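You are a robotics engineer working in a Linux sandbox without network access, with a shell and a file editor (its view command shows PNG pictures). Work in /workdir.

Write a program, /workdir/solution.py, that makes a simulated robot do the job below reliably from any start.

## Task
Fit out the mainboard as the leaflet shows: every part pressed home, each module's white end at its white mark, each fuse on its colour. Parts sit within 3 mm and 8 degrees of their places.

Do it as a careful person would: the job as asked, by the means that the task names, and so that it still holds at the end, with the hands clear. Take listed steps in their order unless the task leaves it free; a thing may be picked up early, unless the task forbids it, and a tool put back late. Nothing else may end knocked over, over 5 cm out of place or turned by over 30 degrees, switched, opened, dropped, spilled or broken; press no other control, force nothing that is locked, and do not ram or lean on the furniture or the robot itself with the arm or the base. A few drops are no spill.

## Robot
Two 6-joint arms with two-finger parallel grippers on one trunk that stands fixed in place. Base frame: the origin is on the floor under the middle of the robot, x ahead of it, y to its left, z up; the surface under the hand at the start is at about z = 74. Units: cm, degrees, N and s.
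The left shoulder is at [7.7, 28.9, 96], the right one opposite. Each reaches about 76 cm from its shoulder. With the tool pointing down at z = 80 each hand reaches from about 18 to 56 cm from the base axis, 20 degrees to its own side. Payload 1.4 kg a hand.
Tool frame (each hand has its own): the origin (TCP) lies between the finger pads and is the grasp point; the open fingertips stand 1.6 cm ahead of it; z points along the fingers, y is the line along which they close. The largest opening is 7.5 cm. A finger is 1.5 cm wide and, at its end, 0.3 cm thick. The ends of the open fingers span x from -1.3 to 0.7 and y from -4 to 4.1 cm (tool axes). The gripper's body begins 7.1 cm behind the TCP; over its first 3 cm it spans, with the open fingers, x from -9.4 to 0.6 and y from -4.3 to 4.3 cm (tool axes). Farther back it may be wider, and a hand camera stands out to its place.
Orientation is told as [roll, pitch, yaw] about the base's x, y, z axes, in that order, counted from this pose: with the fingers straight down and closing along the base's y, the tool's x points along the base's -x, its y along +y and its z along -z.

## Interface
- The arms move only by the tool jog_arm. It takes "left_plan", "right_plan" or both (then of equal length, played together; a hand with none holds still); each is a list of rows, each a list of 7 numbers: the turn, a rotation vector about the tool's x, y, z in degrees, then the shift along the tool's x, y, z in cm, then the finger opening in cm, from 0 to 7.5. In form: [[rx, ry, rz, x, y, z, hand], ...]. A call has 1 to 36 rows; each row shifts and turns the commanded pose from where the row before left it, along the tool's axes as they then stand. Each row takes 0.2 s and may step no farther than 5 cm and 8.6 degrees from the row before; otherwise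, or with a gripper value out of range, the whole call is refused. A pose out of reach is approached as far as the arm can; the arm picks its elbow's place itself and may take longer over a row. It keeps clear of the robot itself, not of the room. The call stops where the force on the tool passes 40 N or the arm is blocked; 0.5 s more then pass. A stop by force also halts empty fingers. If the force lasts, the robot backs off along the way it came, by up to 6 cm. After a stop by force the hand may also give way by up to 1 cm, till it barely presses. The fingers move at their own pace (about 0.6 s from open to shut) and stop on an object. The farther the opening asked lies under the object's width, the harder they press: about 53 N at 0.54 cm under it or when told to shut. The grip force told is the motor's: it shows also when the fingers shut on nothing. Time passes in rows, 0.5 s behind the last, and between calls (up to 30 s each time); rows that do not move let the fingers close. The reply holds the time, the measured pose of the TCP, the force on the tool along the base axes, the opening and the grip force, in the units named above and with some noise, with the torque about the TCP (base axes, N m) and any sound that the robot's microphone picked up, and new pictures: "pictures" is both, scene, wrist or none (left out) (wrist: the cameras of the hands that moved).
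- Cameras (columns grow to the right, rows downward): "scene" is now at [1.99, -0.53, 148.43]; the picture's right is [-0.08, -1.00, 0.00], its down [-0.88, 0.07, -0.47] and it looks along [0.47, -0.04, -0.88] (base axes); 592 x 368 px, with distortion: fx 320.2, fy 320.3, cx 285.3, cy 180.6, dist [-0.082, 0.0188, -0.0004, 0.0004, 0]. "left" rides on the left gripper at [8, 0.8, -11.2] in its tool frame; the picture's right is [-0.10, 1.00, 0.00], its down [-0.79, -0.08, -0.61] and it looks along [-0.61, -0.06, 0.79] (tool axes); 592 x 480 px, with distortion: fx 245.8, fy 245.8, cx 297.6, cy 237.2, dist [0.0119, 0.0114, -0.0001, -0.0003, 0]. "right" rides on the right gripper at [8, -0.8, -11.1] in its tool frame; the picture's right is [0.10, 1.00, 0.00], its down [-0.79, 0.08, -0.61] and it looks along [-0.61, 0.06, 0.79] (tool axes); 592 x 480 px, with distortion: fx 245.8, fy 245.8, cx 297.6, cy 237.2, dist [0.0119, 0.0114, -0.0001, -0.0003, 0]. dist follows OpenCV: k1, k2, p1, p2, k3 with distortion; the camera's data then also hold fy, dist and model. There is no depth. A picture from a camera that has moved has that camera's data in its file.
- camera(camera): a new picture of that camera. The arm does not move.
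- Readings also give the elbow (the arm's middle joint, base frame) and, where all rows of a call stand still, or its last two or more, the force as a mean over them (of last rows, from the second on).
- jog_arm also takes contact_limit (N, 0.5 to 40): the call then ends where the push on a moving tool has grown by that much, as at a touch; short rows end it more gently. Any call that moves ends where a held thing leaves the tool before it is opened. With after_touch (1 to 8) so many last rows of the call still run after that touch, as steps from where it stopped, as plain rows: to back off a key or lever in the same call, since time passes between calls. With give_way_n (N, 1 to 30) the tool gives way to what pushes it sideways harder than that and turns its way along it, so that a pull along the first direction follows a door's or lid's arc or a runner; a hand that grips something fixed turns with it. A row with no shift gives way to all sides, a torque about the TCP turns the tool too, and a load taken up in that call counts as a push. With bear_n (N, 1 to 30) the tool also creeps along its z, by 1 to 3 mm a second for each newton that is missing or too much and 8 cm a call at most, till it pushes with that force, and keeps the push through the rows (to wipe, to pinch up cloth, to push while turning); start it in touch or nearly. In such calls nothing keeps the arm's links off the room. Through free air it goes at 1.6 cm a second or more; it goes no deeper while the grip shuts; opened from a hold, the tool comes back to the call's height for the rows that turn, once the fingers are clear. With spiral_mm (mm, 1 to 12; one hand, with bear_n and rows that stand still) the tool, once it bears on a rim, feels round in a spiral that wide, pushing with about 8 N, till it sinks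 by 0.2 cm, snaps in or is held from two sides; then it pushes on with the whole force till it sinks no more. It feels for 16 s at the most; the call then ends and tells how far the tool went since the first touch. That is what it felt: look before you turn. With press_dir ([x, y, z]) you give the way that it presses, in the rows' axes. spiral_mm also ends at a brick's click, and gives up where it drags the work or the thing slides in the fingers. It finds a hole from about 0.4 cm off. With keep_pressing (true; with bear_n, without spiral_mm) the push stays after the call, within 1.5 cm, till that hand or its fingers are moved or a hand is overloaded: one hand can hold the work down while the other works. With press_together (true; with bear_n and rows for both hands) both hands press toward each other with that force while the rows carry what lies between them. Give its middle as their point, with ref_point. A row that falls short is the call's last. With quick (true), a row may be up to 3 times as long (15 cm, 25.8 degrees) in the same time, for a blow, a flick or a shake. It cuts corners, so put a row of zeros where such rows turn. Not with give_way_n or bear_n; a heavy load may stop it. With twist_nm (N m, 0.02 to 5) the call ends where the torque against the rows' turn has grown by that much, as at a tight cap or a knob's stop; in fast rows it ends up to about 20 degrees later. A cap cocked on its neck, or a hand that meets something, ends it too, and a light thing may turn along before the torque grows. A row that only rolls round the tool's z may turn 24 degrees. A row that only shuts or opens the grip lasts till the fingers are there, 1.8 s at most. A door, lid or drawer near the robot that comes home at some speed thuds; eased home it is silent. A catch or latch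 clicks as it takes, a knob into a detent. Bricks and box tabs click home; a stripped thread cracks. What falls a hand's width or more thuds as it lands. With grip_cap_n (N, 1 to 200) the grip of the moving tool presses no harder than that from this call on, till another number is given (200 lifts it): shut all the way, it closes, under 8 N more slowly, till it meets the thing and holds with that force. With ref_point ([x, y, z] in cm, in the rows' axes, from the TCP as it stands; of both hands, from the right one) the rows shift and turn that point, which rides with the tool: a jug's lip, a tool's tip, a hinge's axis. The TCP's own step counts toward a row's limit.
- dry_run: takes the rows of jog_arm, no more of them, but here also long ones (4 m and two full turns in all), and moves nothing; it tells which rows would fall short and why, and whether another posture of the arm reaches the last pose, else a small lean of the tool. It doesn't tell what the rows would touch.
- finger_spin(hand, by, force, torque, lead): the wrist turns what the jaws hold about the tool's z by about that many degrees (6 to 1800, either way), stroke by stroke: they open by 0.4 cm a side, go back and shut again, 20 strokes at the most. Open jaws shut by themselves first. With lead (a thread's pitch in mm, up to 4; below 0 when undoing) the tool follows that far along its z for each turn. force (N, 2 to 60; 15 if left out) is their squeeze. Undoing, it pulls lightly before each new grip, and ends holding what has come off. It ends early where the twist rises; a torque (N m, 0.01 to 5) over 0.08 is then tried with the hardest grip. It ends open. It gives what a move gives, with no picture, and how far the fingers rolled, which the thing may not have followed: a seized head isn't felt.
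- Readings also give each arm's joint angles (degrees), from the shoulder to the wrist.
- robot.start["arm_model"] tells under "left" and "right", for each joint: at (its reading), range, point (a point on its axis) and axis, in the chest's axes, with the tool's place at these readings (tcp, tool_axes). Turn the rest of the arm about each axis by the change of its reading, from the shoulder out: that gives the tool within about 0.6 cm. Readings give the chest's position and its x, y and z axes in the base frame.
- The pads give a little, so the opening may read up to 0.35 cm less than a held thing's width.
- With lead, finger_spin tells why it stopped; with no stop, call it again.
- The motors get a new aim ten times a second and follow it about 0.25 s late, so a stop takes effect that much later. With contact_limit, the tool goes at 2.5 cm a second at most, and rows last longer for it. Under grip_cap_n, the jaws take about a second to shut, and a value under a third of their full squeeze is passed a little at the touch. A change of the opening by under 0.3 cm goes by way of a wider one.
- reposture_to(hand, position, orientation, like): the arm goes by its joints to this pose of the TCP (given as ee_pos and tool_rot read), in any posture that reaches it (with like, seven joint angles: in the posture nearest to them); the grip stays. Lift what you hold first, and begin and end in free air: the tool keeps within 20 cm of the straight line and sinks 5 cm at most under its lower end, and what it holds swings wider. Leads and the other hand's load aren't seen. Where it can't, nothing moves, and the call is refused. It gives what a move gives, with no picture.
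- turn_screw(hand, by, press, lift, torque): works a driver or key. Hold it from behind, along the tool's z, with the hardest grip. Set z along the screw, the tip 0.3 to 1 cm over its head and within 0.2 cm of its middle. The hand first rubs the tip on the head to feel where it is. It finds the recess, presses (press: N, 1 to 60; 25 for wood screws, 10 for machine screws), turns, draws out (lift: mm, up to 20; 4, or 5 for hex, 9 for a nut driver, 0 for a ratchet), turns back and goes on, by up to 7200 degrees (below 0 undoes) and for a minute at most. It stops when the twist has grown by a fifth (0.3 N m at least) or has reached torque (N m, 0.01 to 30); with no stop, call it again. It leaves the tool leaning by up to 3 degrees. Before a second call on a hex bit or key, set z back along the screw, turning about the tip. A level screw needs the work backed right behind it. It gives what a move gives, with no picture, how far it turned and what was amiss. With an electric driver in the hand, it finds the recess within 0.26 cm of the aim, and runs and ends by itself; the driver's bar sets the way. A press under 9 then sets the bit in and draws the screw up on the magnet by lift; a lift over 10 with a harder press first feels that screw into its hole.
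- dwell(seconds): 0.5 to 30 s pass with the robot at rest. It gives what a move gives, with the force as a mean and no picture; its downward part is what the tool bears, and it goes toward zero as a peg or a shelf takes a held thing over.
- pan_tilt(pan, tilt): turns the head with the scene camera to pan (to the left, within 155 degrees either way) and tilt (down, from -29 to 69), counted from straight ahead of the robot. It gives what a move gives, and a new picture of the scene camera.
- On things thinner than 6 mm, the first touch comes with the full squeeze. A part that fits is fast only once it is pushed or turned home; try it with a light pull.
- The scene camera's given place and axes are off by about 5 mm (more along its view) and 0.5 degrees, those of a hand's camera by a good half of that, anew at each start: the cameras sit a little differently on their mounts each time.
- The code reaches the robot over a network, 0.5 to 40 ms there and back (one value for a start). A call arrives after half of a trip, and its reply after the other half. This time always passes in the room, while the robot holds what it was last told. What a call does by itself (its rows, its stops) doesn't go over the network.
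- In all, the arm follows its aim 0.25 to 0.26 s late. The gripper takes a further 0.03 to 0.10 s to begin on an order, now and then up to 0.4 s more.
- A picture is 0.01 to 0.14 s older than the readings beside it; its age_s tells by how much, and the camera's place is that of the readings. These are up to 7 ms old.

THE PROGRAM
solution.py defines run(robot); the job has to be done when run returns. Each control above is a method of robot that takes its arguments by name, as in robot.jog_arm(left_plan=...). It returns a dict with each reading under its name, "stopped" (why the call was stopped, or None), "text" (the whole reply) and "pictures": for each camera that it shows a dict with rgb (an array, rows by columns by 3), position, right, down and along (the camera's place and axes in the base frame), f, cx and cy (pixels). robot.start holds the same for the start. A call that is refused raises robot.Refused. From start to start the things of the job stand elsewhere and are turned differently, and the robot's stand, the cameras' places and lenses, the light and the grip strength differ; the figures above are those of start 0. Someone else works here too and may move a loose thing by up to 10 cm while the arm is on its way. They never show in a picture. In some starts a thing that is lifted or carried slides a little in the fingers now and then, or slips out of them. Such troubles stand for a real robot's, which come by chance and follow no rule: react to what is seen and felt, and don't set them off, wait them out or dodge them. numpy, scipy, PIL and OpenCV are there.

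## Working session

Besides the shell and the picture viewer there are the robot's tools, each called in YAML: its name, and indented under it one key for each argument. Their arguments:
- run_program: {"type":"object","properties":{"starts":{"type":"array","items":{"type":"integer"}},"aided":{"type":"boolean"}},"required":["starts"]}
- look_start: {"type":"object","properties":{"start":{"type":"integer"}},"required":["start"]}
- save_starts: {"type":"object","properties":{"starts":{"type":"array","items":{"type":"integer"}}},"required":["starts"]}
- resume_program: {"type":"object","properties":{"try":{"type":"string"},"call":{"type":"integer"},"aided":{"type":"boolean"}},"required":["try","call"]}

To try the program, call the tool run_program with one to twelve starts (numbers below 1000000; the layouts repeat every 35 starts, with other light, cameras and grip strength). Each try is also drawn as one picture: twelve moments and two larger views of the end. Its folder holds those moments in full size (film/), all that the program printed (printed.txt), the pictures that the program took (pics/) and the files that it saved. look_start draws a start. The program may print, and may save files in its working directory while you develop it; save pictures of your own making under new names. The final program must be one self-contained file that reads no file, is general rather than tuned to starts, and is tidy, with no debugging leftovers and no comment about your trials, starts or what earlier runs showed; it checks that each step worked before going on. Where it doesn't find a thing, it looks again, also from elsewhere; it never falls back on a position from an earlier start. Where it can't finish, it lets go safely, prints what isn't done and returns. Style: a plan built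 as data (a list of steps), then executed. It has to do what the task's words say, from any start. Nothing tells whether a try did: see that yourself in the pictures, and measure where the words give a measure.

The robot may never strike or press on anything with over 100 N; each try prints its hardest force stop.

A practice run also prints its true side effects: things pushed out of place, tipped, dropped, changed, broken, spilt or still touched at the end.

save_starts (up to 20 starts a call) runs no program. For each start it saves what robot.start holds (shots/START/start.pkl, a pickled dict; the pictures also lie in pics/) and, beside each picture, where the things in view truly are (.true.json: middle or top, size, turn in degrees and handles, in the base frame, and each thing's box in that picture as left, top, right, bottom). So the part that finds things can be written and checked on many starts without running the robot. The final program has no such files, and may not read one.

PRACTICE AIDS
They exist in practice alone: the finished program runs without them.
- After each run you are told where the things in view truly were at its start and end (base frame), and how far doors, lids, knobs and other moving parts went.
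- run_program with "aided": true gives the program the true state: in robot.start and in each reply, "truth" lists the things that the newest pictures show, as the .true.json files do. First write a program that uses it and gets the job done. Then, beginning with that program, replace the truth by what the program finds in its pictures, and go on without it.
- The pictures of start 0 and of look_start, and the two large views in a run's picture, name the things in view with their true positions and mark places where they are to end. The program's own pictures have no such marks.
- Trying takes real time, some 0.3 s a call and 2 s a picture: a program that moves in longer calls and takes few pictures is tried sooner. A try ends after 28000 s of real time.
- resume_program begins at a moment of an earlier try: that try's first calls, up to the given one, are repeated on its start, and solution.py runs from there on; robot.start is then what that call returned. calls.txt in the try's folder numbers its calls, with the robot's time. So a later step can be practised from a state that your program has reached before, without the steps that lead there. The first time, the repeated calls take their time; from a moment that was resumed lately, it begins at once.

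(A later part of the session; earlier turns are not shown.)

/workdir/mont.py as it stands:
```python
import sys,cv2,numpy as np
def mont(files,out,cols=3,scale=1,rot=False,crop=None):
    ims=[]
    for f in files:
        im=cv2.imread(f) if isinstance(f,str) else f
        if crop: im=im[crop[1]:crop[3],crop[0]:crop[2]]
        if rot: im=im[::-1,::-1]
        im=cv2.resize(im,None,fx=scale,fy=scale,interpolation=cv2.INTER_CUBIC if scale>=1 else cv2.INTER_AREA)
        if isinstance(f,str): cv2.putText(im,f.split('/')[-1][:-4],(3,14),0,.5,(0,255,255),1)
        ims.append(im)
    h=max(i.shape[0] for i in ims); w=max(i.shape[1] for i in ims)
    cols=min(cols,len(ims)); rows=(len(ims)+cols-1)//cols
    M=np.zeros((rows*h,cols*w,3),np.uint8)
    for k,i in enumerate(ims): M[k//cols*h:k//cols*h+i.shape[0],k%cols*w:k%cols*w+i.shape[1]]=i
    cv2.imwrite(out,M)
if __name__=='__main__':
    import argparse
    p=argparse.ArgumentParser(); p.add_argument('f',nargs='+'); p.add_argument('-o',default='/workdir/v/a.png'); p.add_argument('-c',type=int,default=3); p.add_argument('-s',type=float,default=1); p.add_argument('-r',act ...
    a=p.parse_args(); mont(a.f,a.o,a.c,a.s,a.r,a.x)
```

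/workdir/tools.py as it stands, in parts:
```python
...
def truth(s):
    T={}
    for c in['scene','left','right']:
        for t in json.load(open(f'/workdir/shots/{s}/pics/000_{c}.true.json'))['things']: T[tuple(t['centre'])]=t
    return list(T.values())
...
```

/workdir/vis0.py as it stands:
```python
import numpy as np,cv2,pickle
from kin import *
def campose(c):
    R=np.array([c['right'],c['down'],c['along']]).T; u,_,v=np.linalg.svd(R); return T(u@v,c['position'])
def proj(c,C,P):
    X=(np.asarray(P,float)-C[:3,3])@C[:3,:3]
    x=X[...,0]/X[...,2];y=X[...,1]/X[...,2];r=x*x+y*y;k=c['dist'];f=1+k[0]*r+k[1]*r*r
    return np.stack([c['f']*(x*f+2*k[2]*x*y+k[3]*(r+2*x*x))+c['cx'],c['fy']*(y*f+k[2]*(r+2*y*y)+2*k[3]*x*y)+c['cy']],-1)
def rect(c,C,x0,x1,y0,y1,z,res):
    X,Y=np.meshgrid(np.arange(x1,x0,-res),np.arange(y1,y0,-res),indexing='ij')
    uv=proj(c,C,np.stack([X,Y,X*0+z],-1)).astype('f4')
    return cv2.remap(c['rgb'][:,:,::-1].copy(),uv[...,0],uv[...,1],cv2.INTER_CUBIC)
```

View /workdir/v/a.png

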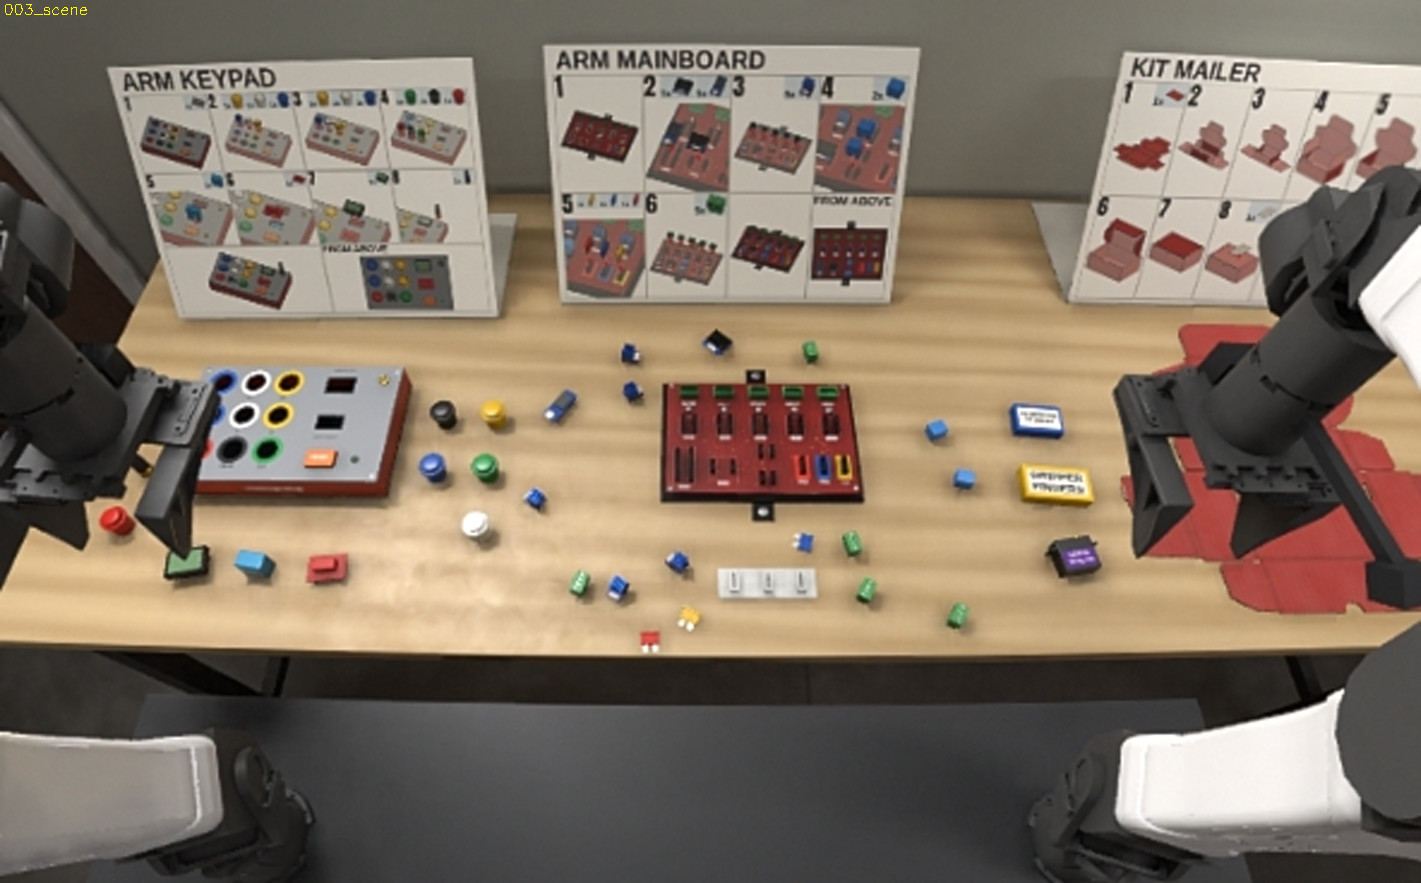

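View /workdir/v/b.png

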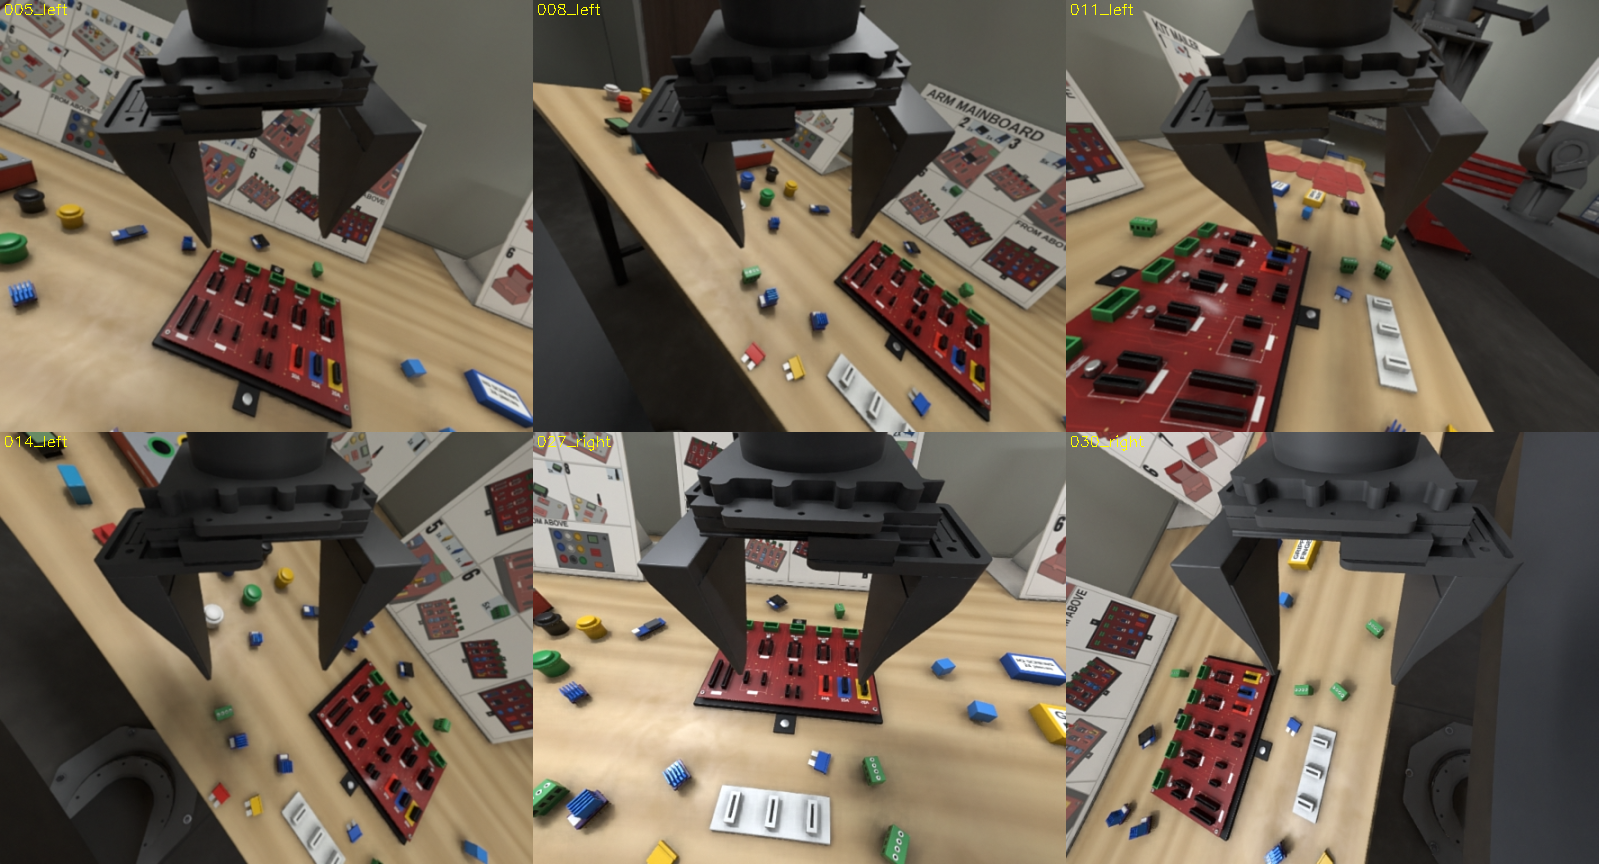

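```bash
cd /workdir && cat t3.py | head -40; python3 -c "
from tools import *
import collections
C=collections.defaultdict(list)
for s in range(35):
    for t in truth(s): C[t['name']].append(t)
for k,v in C.items(): print(k,len(v),v[0]['size'],v[0]['foot_top_z'])
"; cat runs/020_start0/out.txt | tail -40
```

```text
from tools import *
class R: start=pickle.load(open('shots/0/start.pkl','rb'))
a=Arm(R,'right'); D=pickle.load(open('runs/014_start0/stiff.pkl','rb')); A=[];B=[]
for aim,read,F,M in D:
    q=a.linkage.solve(read); dq=a.linkage.solve(aim)-q; p,ax,t=a.linkage.chain(q)
    tau=(np.cross(ax,t[:3,3]-p)@F)/100+ax@M; A.append(dq);B.append(-tau)
A=np.radians(A);B=np.array(B)
for j in range(6):
    c=np.polyfit(A[:,j],B[:,j],1); print(j,c,np.std(np.polyval(c,A[:,j])-B[:,j]).round(2),np.degrees(A[:,j].std()).round(1))
print(np.c_[np.degrees(A),B])
processor module 34 [1.8, 4.4, 1.4] [74.0, 75.4]
screen module 35 [2.8, 2.8, 1.4] [74.0, 75.4]
driver module 174 [1.5, 2.1, 2.3] [74.0, 76.3]
blue relay 70 [1.9, 1.5, 2.2] [74.0, 76.1]
red fuse 35 [0.6, 1.9, 1.9] [73.9, 74.6]
blue fuse 35 [0.6, 1.9, 1.9] [73.9, 74.6]
yellow fuse 35 [0.6, 1.9, 1.9] [73.9, 74.6]
terminal plug 142 [2.1, 1.3, 2.0] [74.0, 76.0]
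[145]   held 0.50 0.85 28 [-0.    0.06 -0.    1.34 -0.03 -0.08] gap 1.82
[145] peck off [ 0.02 -0.02  0.67  0.48 -0.14 -0.19] F 4.90 ('red fuse', [44.0, -13.9, 77.0], 89.0, 2)
[147]   board 0.78 604 [ 0.05  0.05  0.28  1.54  0.16 -0.3 ]
[147]   held 0.32 0.94 31 [ 0.01  0.19  0.01  2.66 -0.04 -0.13] gap 1.82
[147] push off [-0.    0.16  0.26  1.61 -0.31 -0.01] F 16.00 ('red fuse', [44.0, -13.9, 76.5], 89.0, 3)
[149]   board 0.77 612 [-0.15  0.01 -0.23 -0.47  0.19  0.17]
[149]   held 0.88 0.90 28 [-0.   -0.   -0.01  0.4  -0.01 -0.04] gap 1.82
[149] peck off [ 0.02  0.15  0.7  -0.74 -0.05 -0.12] F 3.30 ('red fuse', [44.0, -13.8, 77.0], 89.0, 4)
[151]   board 0.79 600 [ 0.07 -0.    0.21  0.59  0.38 -0.74]
[151]   held 0.89 0.89 17 [-0.    0.01 -0.    0.49 -0.   -0.08] gap 1.82
[151] push off [-0.    0.12  0.25 -1.34 -0.47  0.6 ] F 19.50 ('red fuse', [44.0, -13.9, 76.5], 90.0, 4)
[156]   board 0.81 725 [ 0.02  0.01  0.05 -0.01 -0.03  0.02]
[156] seated? 1.00 14 [-0.   -0.02  0.09 -1.69  0.03  0.12] ('red fuse', [43.9, -13.9, 76.6], 90.0, 0)
[156] plan blue fuse cost 3.20 take 1.32 stops 0
[156] ===== blue fuse right axis 0 tilt -43.19 [ 34.64 -14.38  74.24] stop None
[158] confirm 0.91 [-0.47  0.07 -0.18 -0.25  0.1  -2.38]
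[160] over 0.64 9 [-0.27  0.04 -0.01 -0.04  0.   -0.08] foot 73.80 tips over foot 1.42 F 1.00 off [ 0.51  0.01  1.38  0.67 -1.11  0.52]
[162] felt 0.47 9 [ 0.11 -0.02 -0.09 -0.15  0.29 -0.03] foot 73.72 tips over foot 0.17 F 8.20 off [-0.3   0.05  0.13 -0.08  0.32 -0.32]
[165] felt 0.47 7 [ 0.05 -0.01  0.01  0.06  0.15 -0.  ] foot 73.72 tips over foot 0.21 F 1.80 off [ 0.03 -0.06  0.17 -0.01 -0.18 -0.22]
[169] held 0.88 29 [ 0.03  0.06  0.15 -0.3   0.14  0.  ] gap 1.82
[171]   board 0.86 816 [-0.18 -0.06  0.05  0.22 -0.22 -0.03]
[171]   held 0.65 0.94 29 [ 0.   -0.1  -0.   -3.7   0.14 -0.06] gap 1.82
[171] high off [ 0.28 -0.19  3.36 -4.35 -0.43  0.32] F 0.70 ('blue fuse', [44.2, -16.3, 79.9], 90.0, 3)
[173]   board 0.84 669 [-0.17  0.03 -0.25 -0.44  0.25  0.16]
[173]   held 0.66 0.97 31 [ 0.    0.07  0.01  2.31 -0.1  -0.06] gap 1.82
[173] peck off [ 0.06  0.02  0.36  3.19  0.83 -0.71] F 4.40 ('blue fuse', [44.1, -16.2, 76.9], 89.0, 3)
[175]   board 0.83 601 [ 0.11  0.02  0.34  1.5  -0.11 -0.31]
[175]   held 1.00 1.00 18 [ 0.   -0.   -0.   -0.01  0.01 -0.01] gap 1.82
[175] push off [-0.01  0.03 -0.05  1.68  0.89 -0.43] F 18.70 ('blue fuse', [44.0, -16.2, 76.5], 89.0, 2)
[180]   board 0.84 730 [-0.11  0.14  0.03 -0.03  0.16  0.22]
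[180] seated? 0.79 19 [ 0.    0.09  0.59  5.21 -0.26  0.11] ('blue fuse', [44.0, -16.2, 76.5], 89.0, 0)
[180] plan yellow fuse cost 5.42 take 0.13 stops 252
[180] ===== yellow fuse right axis 0 tilt -1.19 [26.81 -2.07 74.24] stop [ 45.86 -27.98]
[183] confirm 0.58 [-0.27  0.01  0.01  0.18 -0.2  -3.03]
[185] over 0.61 43 [-0.12  0.02 -0.54 -0.19 -0.95  0.49] foot 73.48 tips over foot 4.55 F 0.50 off [ 0.4  -0.07  4.51 -0.38  1.16  1.5 ]
[187] felt 0.53 40 [-0.01 -0.01  0.31  0.28 -0.28  0.85] foot 73.79 tips over foot 2.53 F 0.60 off [ 0.23  0.22  2.48 -0.03  0.58  0.21]
[190] felt 0.61 45 [-0.03  0.02 -0.17 -0.46 -0.67 -0.23] foot 73.63 tips over foot 3.52 F 0.70 off [ 0.52  0.33  3.44  1.24 -0.16  0.8 ]
[193] felt 0.61 43 [ 0.05 -0.02  0.26  0.93 -0.37 -0.59] foot 73.87 tips over foot 4.08 F 0.90 off [ 0.61  0.64  4.01  0.66 -1.47  0.75]
[198] held 0.04 3 [-0.2   0.09  0.11  0.1   0.19  0.02] gap 0.01
[201] TROUBLE the yellow fuse is not in the hand
```

```bash
cd /workdir && cat ba2.py; cat x1.py; cat runs/021_start0/out.txt | head -40
```

```text
from pm import *
import pickle,sys
from mont import mont
from kin import Kin,J
from vis0 import campose
np.set_printoptions(precision=2,suppress=True,linewidth=200)
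L=pickle.load(open('runs/005_start0/log.pkl','rb')); V=[r for r in L if r['tag']=='view']; C0=pickle.load(open('cams0.pkl','rb')); _,Cs,MK,_,ids=pickle.load(open('ba3.pkl','rb'))
W=frame([46.62,-9.3,74]); views=[View(r['pictures'][r['hand']],W@Cs[i] if i in Cs else C0[i]) for i,r in enumerate(V)]
TT={tuple(t['centre']):t for r in V for t in r['truth']}
def mod(g): return [box('blue',(g.L,g.W),(g.zt-.16,g.zt))]
M={'screen module':(dict(L=2.8,W=2.8,zt=1.01,gx=.25,gl=1.9,gw=2.6,top=1.4,wx=-1.1,wl=.42,ww=1.2,wh=1.06),lambda g:mod(g)+[box('black',(g.gl,g.gw),(g.zt,g.top),(g.gx,0)),box('white',(g.wl,g.ww),(g.zt,g.wh),(g.wx,0)),*pair('pin',(1.05,.1),(0,.85),2.2)],['L','W','top']),
'processor module':(dict(L=4.4,W=1.8,zt=1.01,gx=.6,gl=2.,gw=1.3,gh=1.3,top=1.4,wx=-1.85,wl=.7,ww=.8,hl=3.7,hz=.6),lambda g:mod(g)+[box('grey',(g.gl,g.gw),(g.zt,g.gh),(g.gx,0)),box('white',(g.wl,g.ww),(g.zt,g.top),(g.wx,0)),*pair('black',(g.hl,.25),(g.hz,g.zt-.16),1.52),*pair('pin',(3.6,.1),(0,.6),1.52)],['L','top']),
'driver module':(dict(L=2.05,W=1.52,zt=1.01,gx=.25,gl=1.2,gw=1.2,top=2.26,wx=-.72,wl=.45,ww=1.,wh=1.1,hl=2.,hz=.6,fb=1.25),lambda g:[box('purple',(g.L,g.W),(g.zt-.16,g.zt)),box('blue',(g.gl,g.gw),(g.zt,g.fb),(g.gx,0)),*[box('blue',(g.gl,.1),(g.fb,g.top),(g.gx,k*(g.gw-.1)/4)) for k in range(-2,3)],box('white',(g.wl,g.ww),(g.zt,g.wh),(g.wx,0)),*pair('black',(g.hl,.25),(g.hz,g.zt-.16),1.27),*pair('pin',(1.85,.1),(0,.6),1.27)],['L','top']),
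'blue relay':(dict(L=1.5,W=1.9,z0=.6,top=2.15),lambda g:[box('sky',(g.L,g.W),(g.z0,g.top)),*pair('pin',(1.,.1),(0,g.z0),1.2)],['W','top']),
'terminal plug':(dict(L=1.3,W=2.1,z0=.8,top=2.,tl=.85,tw=1.8),lambda g:[box('green',(g.L,g.W),(g.z0,g.top)),box('green',(g.tl,g.tw),(0,g.z0))],['W','top']),
'fuse':(dict(L=1.9,W=.6,zc=1.7,top=1.9,bl=1.7,bw=.42,z0=.65,px=.46,pl=.5),lambda g:[box(g.c,(g.L,g.W),(g.zc,g.top)),box(g.c,(g.bl,g.bw),(g.z0,g.zc)),*[box('white',(g.pl,.08),(0,g.z0),(s*g.px,0)) for s in(1,-1)]],['L','top'])}
ims=[];OBS={}
for name,(p,mk,fixed) in M.items():
    obs=[]
    solids=lambda p,c:mk(type('o',(),dict(p,c=c)))
    for c,t in TT.items():
        if name not in t['name']: continue
        col=t['name'].split()[0]; sh=Shape(solids(p,col))
        for i,v in enumerate(views):
            u,z=v.project(c)
            if not(3<z and norm(np.array(c)-v.pose[:3,3])<22 and v.holds(u,25) and u[1]<(185 if 150<u[0]<440 else 260)): continue
            best=None
            if name=='fuse': Rs=[turn([0,0,t['yaw']+a])@turn([87,0,0]) for a in (0,90,180,270)]
            else: Rs=[turn([0,0,t['yaw']+a]) for a in (90,-90)]
            for k,R in enumerate(Rs):
                f=fit(sh,frame(c,R)@frame(-sh.middle),[v],(),[.5,.5,.3,1,1,2],(12,9,6,4,3,2,2))
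                if best is None or f.share>best[0].share: best=(f,k)
            if best[0].share>.45: obs.append([v,best[0].pose,col,best[1],frame(c,Rs[best[1]])@frame(-sh.middle)])
    keys=[k for k in p if k not in fixed]
    for it in range(8):
        H=np.eye(len(keys))*100; g=np.zeros(len(keys)); qs=[]
        cache={}
        for o in obs:
            v,pose,col=o[:3]
            if col not in cache:
                sh=Shape(solids(p,col)); c0=sh.corners; dP=[]
                own=[]
                for k in keys:
                    s2=Shape(solids({**p,k:p[k]+1e-6},col)); dP.append((s2.edge_points-sh.edge_points)/1e-6 if len(s2.edge_points)==len(sh.edge_points) else sh.edge_points*0)
                cache[col]=sh,np.array(dP)
            sh,dP=cache[col]
            f=fit(sh,pose,[v],(),[.5,.5,.3,1,1,2],(2,2),o[4]); o[1]=f.pose; qs.append(f.share)
            e=find_edges(v,sh,f.pose,(),2); w=e.weight/(1+(e.offset/(1 if it<4 else .5))**2); Jp=np.einsum('kij,ij->ik',dP[:,e.index],e.slopes[:,:3]); Jc=e.slopes
            A=np.linalg.solve(Jc.T@(Jc*w[:,None])+np.diag([1,1,1,.3,.3,.1,10]),(Jc*w[:,None]).T); Jp=Jp-Jc@(A@Jp); r=e.offset-Jc@(A@e.offset)
            H+=Jp.T@(Jp*w[:,None]); g+=Jp.T@(w*r)
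        for k,d in zip(keys,np.linalg.solve(H,g)): p[k]+=d
    print(name,len(obs),np.bincount([o[3] for o in obs]),np.mean(qs).round(2),{k:round(float(v),2) for k,v in p.items()},'dz',np.median([o[1][2,3]-o[4][2,3] for o in obs]).round(2))
    obs.sort(key=lambda o:norm(o[1][:3,3]-o[0].pose[:3,3]))
    ims+=[show(o[0],Shape(solids(p,o[2])),o[1]) for o in obs[:4]]
mont(ims,'v/a.png',8)

import time
def run(robot):
    robot=Rec(robot); arm=Arm(robot,'right')
    def ask(p):
        s=inverse(arm.aim)@p; t=time.time()
        r=robot.dry_run(right_plan=[[*map(float,turn_of(s)),*map(float,s[:3,3]),3.0]]); P(p[:3,3],arm.linkage.solve(p),arm.ease(p),'%.2f'%(time.time()-t),{k:v for k,v in r.items() if k!='pictures'})
    P(arm.linkage.limits.T)
    for z in (82,78,75.6): ask(frame((27,0,z),pointing(156,0)))
    for yaw in (0,90,120): ask(frame((27,0,75.6),pointing(yaw,0)))
    ask(frame((70,0,75.6),pointing(0,0)))
[0] [[-148.  -88.    2.  -88.    2. -118.]
 [ 173.  118.  175.   88.  178.  118.]]
[1] [27.  0. 82.] [ 61.86  28.37 106.89  44.74  90.   -94.14] 14.94 0.35 {'stopped': None, 'text': 'right hand would fall short: row 1 (row 1: the arm would meet the other arm; short by 10.9 cm and 70.0 degrees; another posture of the arm reaches the last pose)', 'right hand would fall short': 'row 1 (row 1: the arm would meet the other arm; short by 10.9 cm and 70.0 degrees; another posture of the arm reaches the last pose)', 'truth': [{'name': 'processor module', 'centre': [52.2, 13.4, 74.7], 'size': [1.8, 4.4, 1.4], 'yaw': -124.0, 'tilt': 0, 'foot_top_z': [74.0, 75.4]}, {'name': 'screen module', 'centre': [61.5, -5.0, 74.7], 'size': [2.8, 2.8, 1.4], 'yaw': -133.0, 'tilt': 0, 'foot_top_z': [74.0, 75.4]}, {'name': 'driver module', 'centre': [30.0, 5.6, 75.1], 'size': [1.5, 2.1, 2.3],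 'yaw': -116.0, 'tilt': 0, 'foot_top_z': [74.0, 76.3]}, {'name': 'driver module', 'centre': [32.9, -0.3, 75.1], 'size': [1.5, 2.1, 2.3], 'yaw': 141.0, 'tilt': 0, 'foot_top_z': [74.0, 76.3]}, {'name': 'driver module', 'centre': [54.1, 5.0, 75.1], 'size': [1.5, 2.1, 2.3], 'yaw': 29.0, 'tilt': 0, 'foot_top_z': [74.0, 76.3]}, {'name': 'driver module', 'centre': [40.1, 15.0, 75.1], 'size': [1.5, 2.1, 2.3], 'yaw': 148.0, 'tilt': 0, 'foot_top_z': [74.0, 76.3]}, {'name': 'driver module', 'centre': [59.5, 5.5, 75.1], 'size': [1.5, 2.1, 2.3], 'yaw': -15.0, 'tilt': 0, 'foot_top_z': [74.0, 76.3]}, {'name': 'blue relay', 'centre': [48.8, -29.7, 75.1], 'size': [1.9, 1.5, 2.2], 'yaw': 111.0, 'tilt': 0, 'foot_top_z': [74.0, 76.1]}, {'name': 'blue relay', 'centre': [42.5, -31.6, 75.1], 'size': [1.9, 1.5, 2.2], 'yaw': -102.0, 'tilt': 0, 'foot_top_z': [74.0, 76.1]}, {'name': 'red fuse', 'centre': [24.9, 2.3, 74.2], 'size': [0.6, 1.9, 1.9], 'yaw': 3.0, 'tilt': 87, 'foot_top_z': [73.9, 74.6]}, {'name': 'blue fuse', 'centre': [35.6, -13.5, 74.2], 'size': [0.6, 1.9, 1.9], 'yaw': -106.0, 'tilt': 87, 'foot_top_z': [73.9, 74.6]}, {'name': 'yellow fuse', 'centre': [27.3, -1.5, 74.2], 'size': [0.6, 1.9, 1.9], 'yaw': -25.0, 'tilt': 87, 'foot_top_z': [73.9, 74.6]}, {'name': 'terminal plug', 'centre': [30.4, 9.5, 75.0], 'size': [2.1, 1.3, 2.0], 'yaw': -19.0, 'tilt': 0, 'foot_top_z': [74.0, 76.0]}, {'name': 'terminal plug', 'centre': [27.1, -28.2, 75.0], 'size': [2.1, 1.3, 2.0], 'yaw': -34.0, 'tilt': 0, 'foot_top_z': [74.0, 76.0]}, {'name': 'terminal plug', 'centre': [34.9, -18.4, 75.0], 'size': [2.1, 1.3, 2.0], 'yaw': 13.0, 'tilt': 0, 'foot_top_z': [74.0, 76.0]}, {'name': 'terminal plug', 'centre': [60.0, -16.2, 75.0], 'size': [2.1, 1.3, 2.0], 'yaw': 12.0, 'tilt': 0, 'foot_top_z': [74.0, 76.0]}]}
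[2] [27.  0. 78.] [ 61.86  33.42 109.67  36.91  90.   -94.14] 14.94 0.56 {'stopped': None, 'text': 'right hand would fall short: row 1 (row 1: the arm would meet the other arm; short by 12.5 cm and 73.0 degrees; no clear posture reaches the last pose from here; it does with the tool turned by [-14.0, 6.0, 0.0] degrees about the base axes)', 'right hand would fall short': 'row 1 (row 1: the arm would meet the other arm; short by 12.5 cm and 73.0 degrees; no clear posture reaches the last pose from here; it does with the tool turned by [-14.0, 6.0, 0.0] degrees about the base axes)', 'truth': [{'name': 'processor module', 'centre': [52.2, 13.4, 74.7], 'size': [1.8, 4.4, 1.4], 'yaw': -124.0, 'tilt': 0, 'foot_top_z': [74.0, 75.4]}, {'name': 'screen module', 'centre': [61.5, -5.0, 74.7], 'size': [2.8, 2.8, 1.4], 'yaw': -133.0, 'tilt': 0, 'foot_top_z': [74.0, 75.4]}, {'name': 'driver module', 'centre': [30.0, 5.6, 75.1], 'size': [1.5, 2.1, 2.3], 'yaw': -116.0, 'tilt': 0, 'foot_top_z': [74.0, 76.3]}, {'name': 'driver module', 'centre': [32.9, -0.3, 75.1], 'size': [1.5, 2.1, 2.3], 'yaw': 141.0, 'tilt': 0, 'foot_top_z': [74.0, 76.3]}, {'name': 'driver module', 'centre': [54.1, 5.0, 75.1], 'size': [1.5, 2.1, 2.3], 'yaw': 29.0, 'tilt': 0, 'foot_top_z': [74.0, 76.3]}, {'name': 'driver module', 'centre': [40.1, 15.0, 75.1], 'size': [1.5, 2.1, 2.3], 'yaw': 148.0, 'tilt': 0, 'foot_top_z': [74.0, 76.3]}, {'name': 'driver module', 'centre': [59.5, 5.5, 75.1], 'size': [1.5, 2.1, 2.3], 'yaw': -15.0, 'tilt': 0, 'foot_top_z': [74.0, 76.3]}, {'name': 'blue relay', 'centre': [48.8, -29.7, 75.1], 'size': [1.9, 1.5, 2.2], 'yaw': 111.0, 'tilt': 0, 'foot_top_z': [74.0, 76.1]}, {'name': 'blue relay', 'centre': [42.5, -31.6, 75.1], 'size': [1.9, 1.5, 2.2], 'yaw': -102.0, 'tilt': 0, 'foot_top_z': [74.0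, 76.1]}, {'name': 'red fuse', 'centre': [24.9, 2.3, 74.2], 'size': [0.6, 1.9, 1.9], 'yaw': 3.0, 'tilt': 87, 'foot_top_z': [73.9, 74.6]}, {'name': 'blue fuse', 'centre': [35.6, -13.5, 74.2], 'size': [0.6, 1.9, 1.9], 'yaw': -106.0, 'tilt': 87, 'foot_top_z': [73.9, 74.6]}, {'name': 'yellow fuse', 'centre': [27.3, -1.5, 74.2], 'size': [0.6, 1.9, 1.9], 'yaw': -25.0, 'tilt': 87, 'foot_top_z': [73.9, 74.6]}, {'name': 'terminal plug', 'centre': [30.4, 9.5, 75.0], 'size': [2.1, 1.3, 2.0], 'yaw': -19.0, 'tilt': 0, 'foot_top_z': [74.0, 76.0]}, {'name': 'terminal plug', 'centre': [27.1, -28.2, 75.0], 'size': [2.1, 1.3, 2.0], 'yaw': -34.0, 'tilt': 0, 'foot_top_z': [74.0, 76.0]}, {'name': 'terminal plug', 'centre': [34.9, -18.4, 75.0], 'size': [2.1, 1.3, 2.0], 'yaw': 13.0, 'tilt': 0, 'foot_top_z': [74.0, 76.0]}, {'name': 'terminal plug', 'centre': [60.0, -16.2, 75.0], 'size': [2.1, 1.3, 2.0], 'yaw': 12.0, 'tilt': 0, 'foot_top_z': [74.0, 76.0]}]}
[3] [27.   0.  75.6] [ 61.86  36.9  110.68  32.42  90.   -94.14] 14.94 0.36 {'stopped': None, 'text': 'right hand would fall short: row 1 (row 1: the arm would meet the other arm; short by 13.3 cm and 74.0 degrees; no clear posture reaches the last pose from here; it does with the tool turned by [-14.0, 6.0, 0.0] degrees about the base axes)', 'right hand would fall short': 'row 1 (row 1: the arm would meet the other arm; short by 13.3 cm and 74.0 degrees; no clear posture reaches the last pose from here; it does with the tool turned by [-14.0, 6.0, 0.0] degrees about the base axes)', 'truth': [{'name': 'processor module', 'centre': [52.2, 13.4, 74.7], 'size': [1.8, 4.4, 1.4], 'yaw': -124.0, 'tilt': 0, 'foot_top_z': [74.0, 75.4]}, {'name': 'screen module', 'centre': [61.5, -5.0, 74.7], 'size': [2.8, 2.8, 1.4], 'yaw': -133.0, 'tilt': 0, 'foot_top_z':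 [74.0, 75.4]}, {'name': 'driver module', 'centre': [30.0, 5.6, 75.1], 'size': [1.5, 2.1, 2.3], 'yaw': -116.0, 'tilt': 0, 'foot_top_z': [74.0, 76.3]}, {'name': 'driver module', 'centre': [32.9, -0.3, 75.1], 'size': [1.5, 2.1, 2.3], 'yaw': 141.0, 'tilt': 0, 'foot_top_z': [74.0, 76.3]}, {'name': 'driver module', 'centre': [54.1, 5.0, 75.1], 'size': [1.5, 2.1, 2.3], 'yaw': 29.0, 'tilt': 0, 'foot_top_z': [74.0, 76.3]}, {'name': 'driver module', 'centre': [40.1, 15.0, 75.1], 'size': [1.5, 2.1, 2.3], 'yaw': 148.0, 'tilt': 0, 'foot_top_z': [74.0, 76.3]}, {'name': 'driver module', 'centre': [59.5, 5.5, 75.1], 'size': [1.5, 2.1, 2.3], 'yaw': -15.0, 'tilt': 0, 'foot_top_z': [74.0, 76.3]}, {'name': 'blue relay', 'centre': [48.8, -29.7, 75.1], 'size': [1.9, 1.5, 2.2], 'yaw': 111.0, 'tilt': 0, 'foot_top_z': [74.0, 76.1]}, {'name': 'blue relay', 'centre': [42.5, -31.6, 75.1], 'size': [1.9, 1.5, 2.2], 'yaw': -102.0, 'tilt': 0, 'foot_top_z': [74.0, 76.1]}, {'name': 'red fuse', 'centre': [24.9, 2.3, 74.2], 'size': [0.6, 1.9, 1.9], 'yaw': 3.0, 'tilt': 87, 'foot_top_z': [73.9, 74.6]}, {'name': 'blue fuse', 'centre': [35.6, -13.5, 74.2], 'size': [0.6, 1.9, 1.9], 'yaw': -106.0, 'tilt': 87, 'foot_top_z': [73.9, 74.6]}, {'name': 'yellow fuse', 'centre': [27.3, -1.5, 74.2], 'size': [0.6, 1.9, 1.9], 'yaw': -25.0, 'tilt': 87, 'foot_top_z': [73.9, 74.6]}, {'name': 'terminal plug', 'centre': [30.4, 9.5, 75.0], 'size': [2.1, 1.3, 2.0], 'yaw': -19.0, 'tilt': 0, 'foot_top_z': [74.0, 76.0]}, {'name': 'terminal plug', 'centre': [27.1, -28.2, 75.0], 'size': [2.1, 1.3, 2.0], 'yaw': -34.0, 'tilt': 0, 'foot_top_z': [74.0, 76.0]}, {'name': 'terminal plug', 'centre': [34.9, -18.4, 75.0], 'size': [2.1, 1.3, 2.0], 'yaw': 13.0, 'tilt': 0, 'foot_top_z': [74.0, 76.0]}, {'name': 'terminal plug', 'centre': [60.0, -16.2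, 75.0], 'size': [2.1, 1.3, 2.0], 'yaw': 12.0, 'tilt': 0, 'foot_top_z': [74.0, 76.0]}]}
[4] [27.   0.  75.6] [ 49.73  42.23 100.61  37.16  89.99  49.74] 0.00 0.11 {'stopped': None, 'text': 'every row is in reach', 'every row is in reach': '', 'truth': [{'name': 'processor module', 'centre': [52.2, 13.4, 74.7], 'size': [1.8, 4.4, 1.4], 'yaw': -124.0, 'tilt': 0, 'foot_top_z': [74.0, 75.4]}, {'name': 'screen module', 'centre': [61.5, -5.0, 74.7], 'size': [2.8, 2.8, 1.4], 'yaw': -133.0, 'tilt': 0, 'foot_top_z': [74.0, 75.4]}, {'name': 'driver module', 'centre': [30.0, 5.6, 75.1], 'size': [1.5, 2.1, 2.3], 'yaw': -116.0, 'tilt': 0, 'foot_top_z': [74.0, 76.3]}, {'name': 'driver module', 'centre': [32.9, -0.3, 75.1], 'size': [1.5, 2.1, 2.3], 'yaw': 141.0, 'tilt': 0, 'foot_top_z': [74.0, 76.3]}, {'name': 'driver module', 'centre': [54.1, 5.0, 75.1], 'size': [1.5, 2.1, 2.3], 'yaw': 29.0, 'tilt': 0, 'foot_top_z': [74.0, 76.3]}, {'name': 'driver module', 'centre': [40.1, 15.0, 75.1], 'size': [1.5, 2.1, 2.3], 'yaw': 148.0, 'tilt': 0, 'foot_top_z': [74.0, 76.3]}, {'name': 'driver module', 'centre': [59.5, 5.5, 75.1], 'size': [1.5, 2.1, 2.3], 'yaw': -15.0, 'tilt': 0, 'foot_top_z': [74.0, 76.3]}, {'name': 'blue relay', 'centre': [48.8, -29.7, 75.1], 'size': [1.9, 1.5, 2.2], 'yaw': 111.0, 'tilt': 0, 'foot_top_z': [74.0, 76.1]}, {'name': 'blue relay', 'centre': [42.5, -31.6, 75.1], 'size': [1.9, 1.5, 2.2], 'yaw': -102.0, 'tilt': 0, 'foot_top_z': [74.0, 76.1]}, {'name': 'red fuse', 'centre': [24.9, 2.3, 74.2], 'size': [0.6, 1.9, 1.9], 'yaw': 3.0, 'tilt': 87, 'foot_top_z': [73.9, 74.6]}, {'name': 'blue fuse', 'centre': [35.6, -13.5, 74.2], 'size': [0.6, 1.9, 1.9], 'yaw': -106.0, 'tilt': 87, 'foot_top_z': [73.9, 74.6]}, {'name': 'yellow fuse', 'centre': [27.3, -1.5, 74.2], 'size': [0.6, 1.9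, 1.9], 'yaw': -25.0, 'tilt': 87, 'foot_top_z': [73.9, 74.6]}, {'name': 'terminal plug', 'centre': [30.4, 9.5, 75.0], 'size': [2.1, 1.3, 2.0], 'yaw': -19.0, 'tilt': 0, 'foot_top_z': [74.0, 76.0]}, {'name': 'terminal plug', 'centre': [27.1, -28.2, 75.0], 'size': [2.1, 1.3, 2.0], 'yaw': -34.0, 'tilt': 0, 'foot_top_z': [74.0, 76.0]}, {'name': 'terminal plug', 'centre': [34.9, -18.4, 75.0], 'size': [2.1, 1.3, 2.0], 'yaw': 13.0, 'tilt': 0, 'foot_top_z': [74.0, 76.0]}, {'name': 'terminal plug', 'centre': [60.0, -16.2, 75.0], 'size': [2.1, 1.3, 2.0], 'yaw': 12.0, 'tilt': 0, 'foot_top_z': [74.0, 76.0]}]}
[5] [27.   0.  75.6] [ 58.57  43.92  97.38  38.71  90.   -31.42] 27.00 0.20 {'stopped': None, 'text': 'right hand would fall short: row 1 (row 1: the arm would meet the other arm; short by 11.6 cm and 37.0 degrees; no clear posture reaches the last pose from here; it does with the tool turned by [0.0, -15.0, 0.0] degrees about the base axes)', 'right hand would fall short': 'row 1 (row 1: the arm would meet the other arm; short by 11.6 cm and 37.0 degrees; no clear posture reaches the last pose from here; it does with the tool turned by [0.0, -15.0, 0.0] degrees about the base axes)', 'truth': [{'name': 'processor module', 'centre': [52.2, 13.4, 74.7], 'size': [1.8, 4.4, 1.4], 'yaw': -124.0, 'tilt': 0, 'foot_top_z': [74.0, 75.4]}, {'name': 'screen module', 'centre': [61.5, -5.0, 74.7], 'size': [2.8, 2.8, 1.4], 'yaw': -133.0, 'tilt': 0, 'foot_top_z': [74.0, 75.4]}, {'name': 'driver module', 'centre': [30.0, 5.6, 75.1], 'size': [1.5, 2.1, 2.3], 'yaw': -116.0, 'tilt': 0, 'foot_top_z': [74.0, 76.3]}, {'name': 'driver module', 'centre': [32.9, -0.3, 75.1], 'size': [1.5, 2.1, 2.3], 'yaw': 141.0, 'tilt': 0, 'foot_top_z': [74.0, 76.3]}, {'name': 'driver module', 'centre': [54.1, 5.0, 75.1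], 'size': [1.5, 2.1, 2.3], 'yaw': 29.0, 'tilt': 0, 'foot_top_z': [74.0, 76.3]}, {'name': 'driver module', 'centre': [40.1, 15.0, 75.1], 'size': [1.5, 2.1, 2.3], 'yaw': 148.0, 'tilt': 0, 'foot_top_z': [74.0, 76.3]}, {'name': 'driver module', 'centre': [59.5, 5.5, 75.1], 'size': [1.5, 2.1, 2.3], 'yaw': -15.0, 'tilt': 0, 'foot_top_z': [74.0, 76.3]}, {'name': 'blue relay', 'centre': [48.8, -29.7, 75.1], 'size': [1.9, 1.5, 2.2], 'yaw': 111.0, 'tilt': 0, 'foot_top_z': [74.0, 76.1]}, {'name': 'blue relay', 'centre': [42.5, -31.6, 75.1], 'size': [1.9, 1.5, 2.2], 'yaw': -102.0, 'tilt': 0, 'foot_top_z': [74.0, 76.1]}, {'name': 'red fuse', 'centre': [24.9, 2.3, 74.2], 'size': [0.6, 1.9, 1.9], 'yaw': 3.0, 'tilt': 87, 'foot_top_z': [73.9, 74.6]}, {'name': 'blue fuse', 'centre': [35.6, -13.5, 74.2], 'size': [0.6, 1.9, 1.9], 'yaw': -106.0, 'tilt': 87, 'foot_top_z': [73.9, 74.6]}, {'name': 'yellow fuse', 'centre': [27.3, -1.5, 74.2], 'size': [0.6, 1.9, 1.9], 'yaw': -25.0, 'tilt': 87, 'foot_top_z': [73.9, 74.6]}, {'name': 'terminal plug', 'centre': [30.4, 9.5, 75.0], 'size': [2.1, 1.3, 2.0], 'yaw': -19.0, 'tilt': 0, 'foot_top_z': [74.0, 76.0]}, {'name': 'terminal plug', 'centre': [27.1, -28.2, 75.0], 'size': [2.1, 1.3, 2.0], 'yaw': -34.0, 'tilt': 0, 'foot_top_z': [74.0, 76.0]}, {'name': 'terminal plug', 'centre': [34.9, -18.4, 75.0], 'size': [2.1, 1.3, 2.0], 'yaw': 13.0, 'tilt': 0, 'foot_top_z': [74.0, 76.0]}, {'name': 'terminal plug', 'centre': [60.0, -16.2, 75.0], 'size': [2.1, 1.3, 2.0], 'yaw': 12.0, 'tilt': 0, 'foot_top_z': [74.0, 76.0]}]}
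[6] [27.   0.  75.6] [ 60.9   41.17 102.62  36.22  90.   -59.1 ] 20.40 0.27 {'stopped': None, 'text': 'right hand would fall short: row 1 (row 1: the arm would meet the other arm; short by 12.7 cm and 53.0 degrees; another posture of the arm reaches the last pose)', 'right hand would fall short': 'row 1 (row 1: the arm would meet the other arm; short by 12.7 cm and 53.0 degrees; another posture of the arm reaches the last pose)', 'truth': [{'name': 'processor module', 'centre': [52.2, 13.4, 74.7], 'size': [1.8, 4.4, 1.4], 'yaw': -124.0, 'tilt': 0, 'foot_top_z': [74.0, 75.4]}, {'name': 'screen module', 'centre': [61.5, -5.0, 74.7], 'size': [2.8, 2.8, 1.4], 'yaw': -133.0, 'tilt': 0, 'foot_top_z': [74.0, 75.4]}, {'name': 'driver module', 'centre': [30.0, 5.6, 75.1], 'size': [1.5, 2.1, 2.3], 'yaw': -116.0, 'tilt': 0, 'foot_top_z': [74.0, 76.3]}, {'name': 'driver module', 'centre': [32.9, -0.3, 75.1], 'size': [1.5, 2.1, 2.3], 'yaw': 141.0, 'tilt': 0, 'foot_top_z': [74.0, 76.3]}, {'name': 'driver module', 'centre': [54.1, 5.0, 75.1], 'size': [1.5, 2.1, 2.3], 'yaw': 29.0, 'tilt': 0, 'foot_top_z': [74.0, 76.3]}, {'name': 'driver module', 'centre': [40.1, 15.0, 75.1], 'size': [1.5, 2.1, 2.3], 'yaw': 148.0, 'tilt': 0, 'foot_top_z': [74.0, 76.3]}, {'name': 'driver module', 'centre': [59.5, 5.5, 75.1], 'size': [1.5, 2.1, 2.3], 'yaw': -15.0, 'tilt': 0, 'foot_top_z': [74.0, 76.3]}, {'name': 'blue relay', 'centre': [48.8, -29.7, 75.1], 'size': [1.9, 1.5, 2.2], 'yaw': 111.0, 'tilt': 0, 'foot_top_z': [74.0, 76.1]}, {'name': 'blue relay', 'centre': [42.5, -31.6, 75.1], 'size': [1.9, 1.5, 2.2], 'yaw': -102.0, 'tilt': 0, 'foot_top_z': [74.0, 76.1]}, {'name': 'red fuse', 'centre': [24.9, 2.3, 74.2], 'size': [0.6, 1.9, 1.9], 'yaw': 3.0, 'tilt': 87, 'foot_top_z': [73.9, 74.6]}, {'name': 'blue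 fuse', 'centre': [35.6, -13.5, 74.2], 'size': [0.6, 1.9, 1.9], 'yaw': -106.0, 'tilt': 87, 'foot_top_z': [73.9, 74.6]}, {'name': 'yellow fuse', 'centre': [27.3, -1.5, 74.2], 'size': [0.6, 1.9, 1.9], 'yaw': -25.0, 'tilt': 87, 'foot_top_z': [73.9, 74.6]}, {'name': 'terminal plug', 'centre': [30.4, 9.5, 75.0], 'size': [2.1, 1.3, 2.0], 'yaw': -19.0, 'tilt': 0, 'foot_top_z': [74.0, 76.0]}, {'name': 'terminal plug', 'centre': [27.1, -28.2, 75.0], 'size': [2.1, 1.3, 2.0], 'yaw': -34.0, 'tilt': 0, 'foot_top_z': [74.0, 76.0]}, {'name': 'terminal plug', 'centre': [34.9, -18.4, 75.0], 'size': [2.1, 1.3, 2.0], 'yaw': 13.0, 'tilt': 0, 'foot_top_z': [74.0, 76.0]}, {'name': 'terminal plug', 'centre': [60.0, -16.2, 75.0], 'size': [2.1, 1.3, 2.0], 'yaw': 12.0, 'tilt': 0, 'foot_top_z': [74.0, 76.0]}]}
[7] [70.   0.  75.6] [23.68 87.12 13.78 79.1  90.   23.69] -7.11 0.18 {'stopped': None, 'text': 'right hand would fall short: row 1 (row 1: joint 4 at its end (1 is at the shoulder); short by 26.7 cm and 1.0 degrees; no clear posture reaches the last pose from here)', 'right hand would fall short': 'row 1 (row 1: joint 4 at its end (1 is at the shoulder); short by 26.7 cm and 1.0 degrees; no clear posture reaches the last pose from here)', 'truth': [{'name': 'processor module', 'centre': [52.2, 13.4, 74.7], 'size': [1.8, 4.4, 1.4], 'yaw': -124.0, 'tilt': 0, 'foot_top_z': [74.0, 75.4]}, {'name': 'screen module', 'centre': [61.5, -5.0, 74.7], 'size': [2.8, 2.8, 1.4], 'yaw': -133.0, 'tilt': 0, 'foot_top_z': [74.0, 75.4]}, {'name': 'driver module', 'centre': [30.0, 5.6, 75.1], 'size': [1.5, 2.1, 2.3], 'yaw': -116.0, 'tilt': 0, 'foot_top_z': [74.0, 76.3]}, {'name': 'driver module', 'centre': [32.9, -0.3, 75.1], 'size': [1.5, 2.1, 2.3], 'yaw': 141.0, 'tilt': 0, 'foot_top_z': [74.0, 76.3]}, {'name':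 'driver module', 'centre': [54.1, 5.0, 75.1], 'size': [1.5, 2.1, 2.3], 'yaw': 29.0, 'tilt': 0, 'foot_top_z': [74.0, 76.3]}, {'name': 'driver module', 'centre': [40.1, 15.0, 75.1], 'size': [1.5, 2.1, 2.3], 'yaw': 148.0, 'tilt': 0, 'foot_top_z': [74.0, 76.3]}, {'name': 'driver module', 'centre': [59.5, 5.5, 75.1], 'size': [1.5, 2.1, 2.3], 'yaw': -15.0, 'tilt': 0, 'foot_top_z': [74.0, 76.3]}, {'name': 'blue relay', 'centre': [48.8, -29.7, 75.1], 'size': [1.9, 1.5, 2.2], 'yaw': 111.0, 'tilt': 0, 'foot_top_z': [74.0, 76.1]}, {'name': 'blue relay', 'centre': [42.5, -31.6, 75.1], 'size': [1.9, 1.5, 2.2], 'yaw': -102.0, 'tilt': 0, 'foot_top_z': [74.0, 76.1]}, {'name': 'red fuse', 'centre': [24.9, 2.3, 74.2], 'size': [0.6, 1.9, 1.9], 'yaw': 3.0, 'tilt': 87, 'foot_top_z': [73.9, 74.6]}, {'name': 'blue fuse', 'centre': [35.6, -13.5, 74.2], 'size': [0.6, 1.9, 1.9], 'yaw': -106.0, 'tilt': 87, 'foot_top_z': [73.9, 74.6]}, {'name': 'yellow fuse', 'centre': [27.3, -1.5, 74.2], 'size': [0.6, 1.9, 1.9], 'yaw': -25.0, 'tilt': 87, 'foot_top_z': [73.9, 74.6]}, {'name': 'terminal plug', 'centre': [30.4, 9.5, 75.0], 'size': [2.1, 1.3, 2.0], 'yaw': -19.0, 'tilt': 0, 'foot_top_z': [74.0, 76.0]}, {'name': 'terminal plug', 'centre': [27.1, -28.2, 75.0], 'size': [2.1, 1.3, 2.0], 'yaw': -34.0, 'tilt': 0, 'foot_top_z': [74.0, 76.0]}, {'name': 'terminal plug', 'centre': [34.9, -18.4, 75.0], 'size': [2.1, 1.3, 2.0], 'yaw': 13.0, 'tilt': 0, 'foot_top_z': [74.0, 76.0]}, {'name': 'terminal plug', 'centre': [60.0, -16.2, 75.0], 'size': [2.1, 1.3, 2.0], 'yaw': 12.0, 'tilt': 0, 'foot_top_z': [74.0, 76.0]}]}
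```

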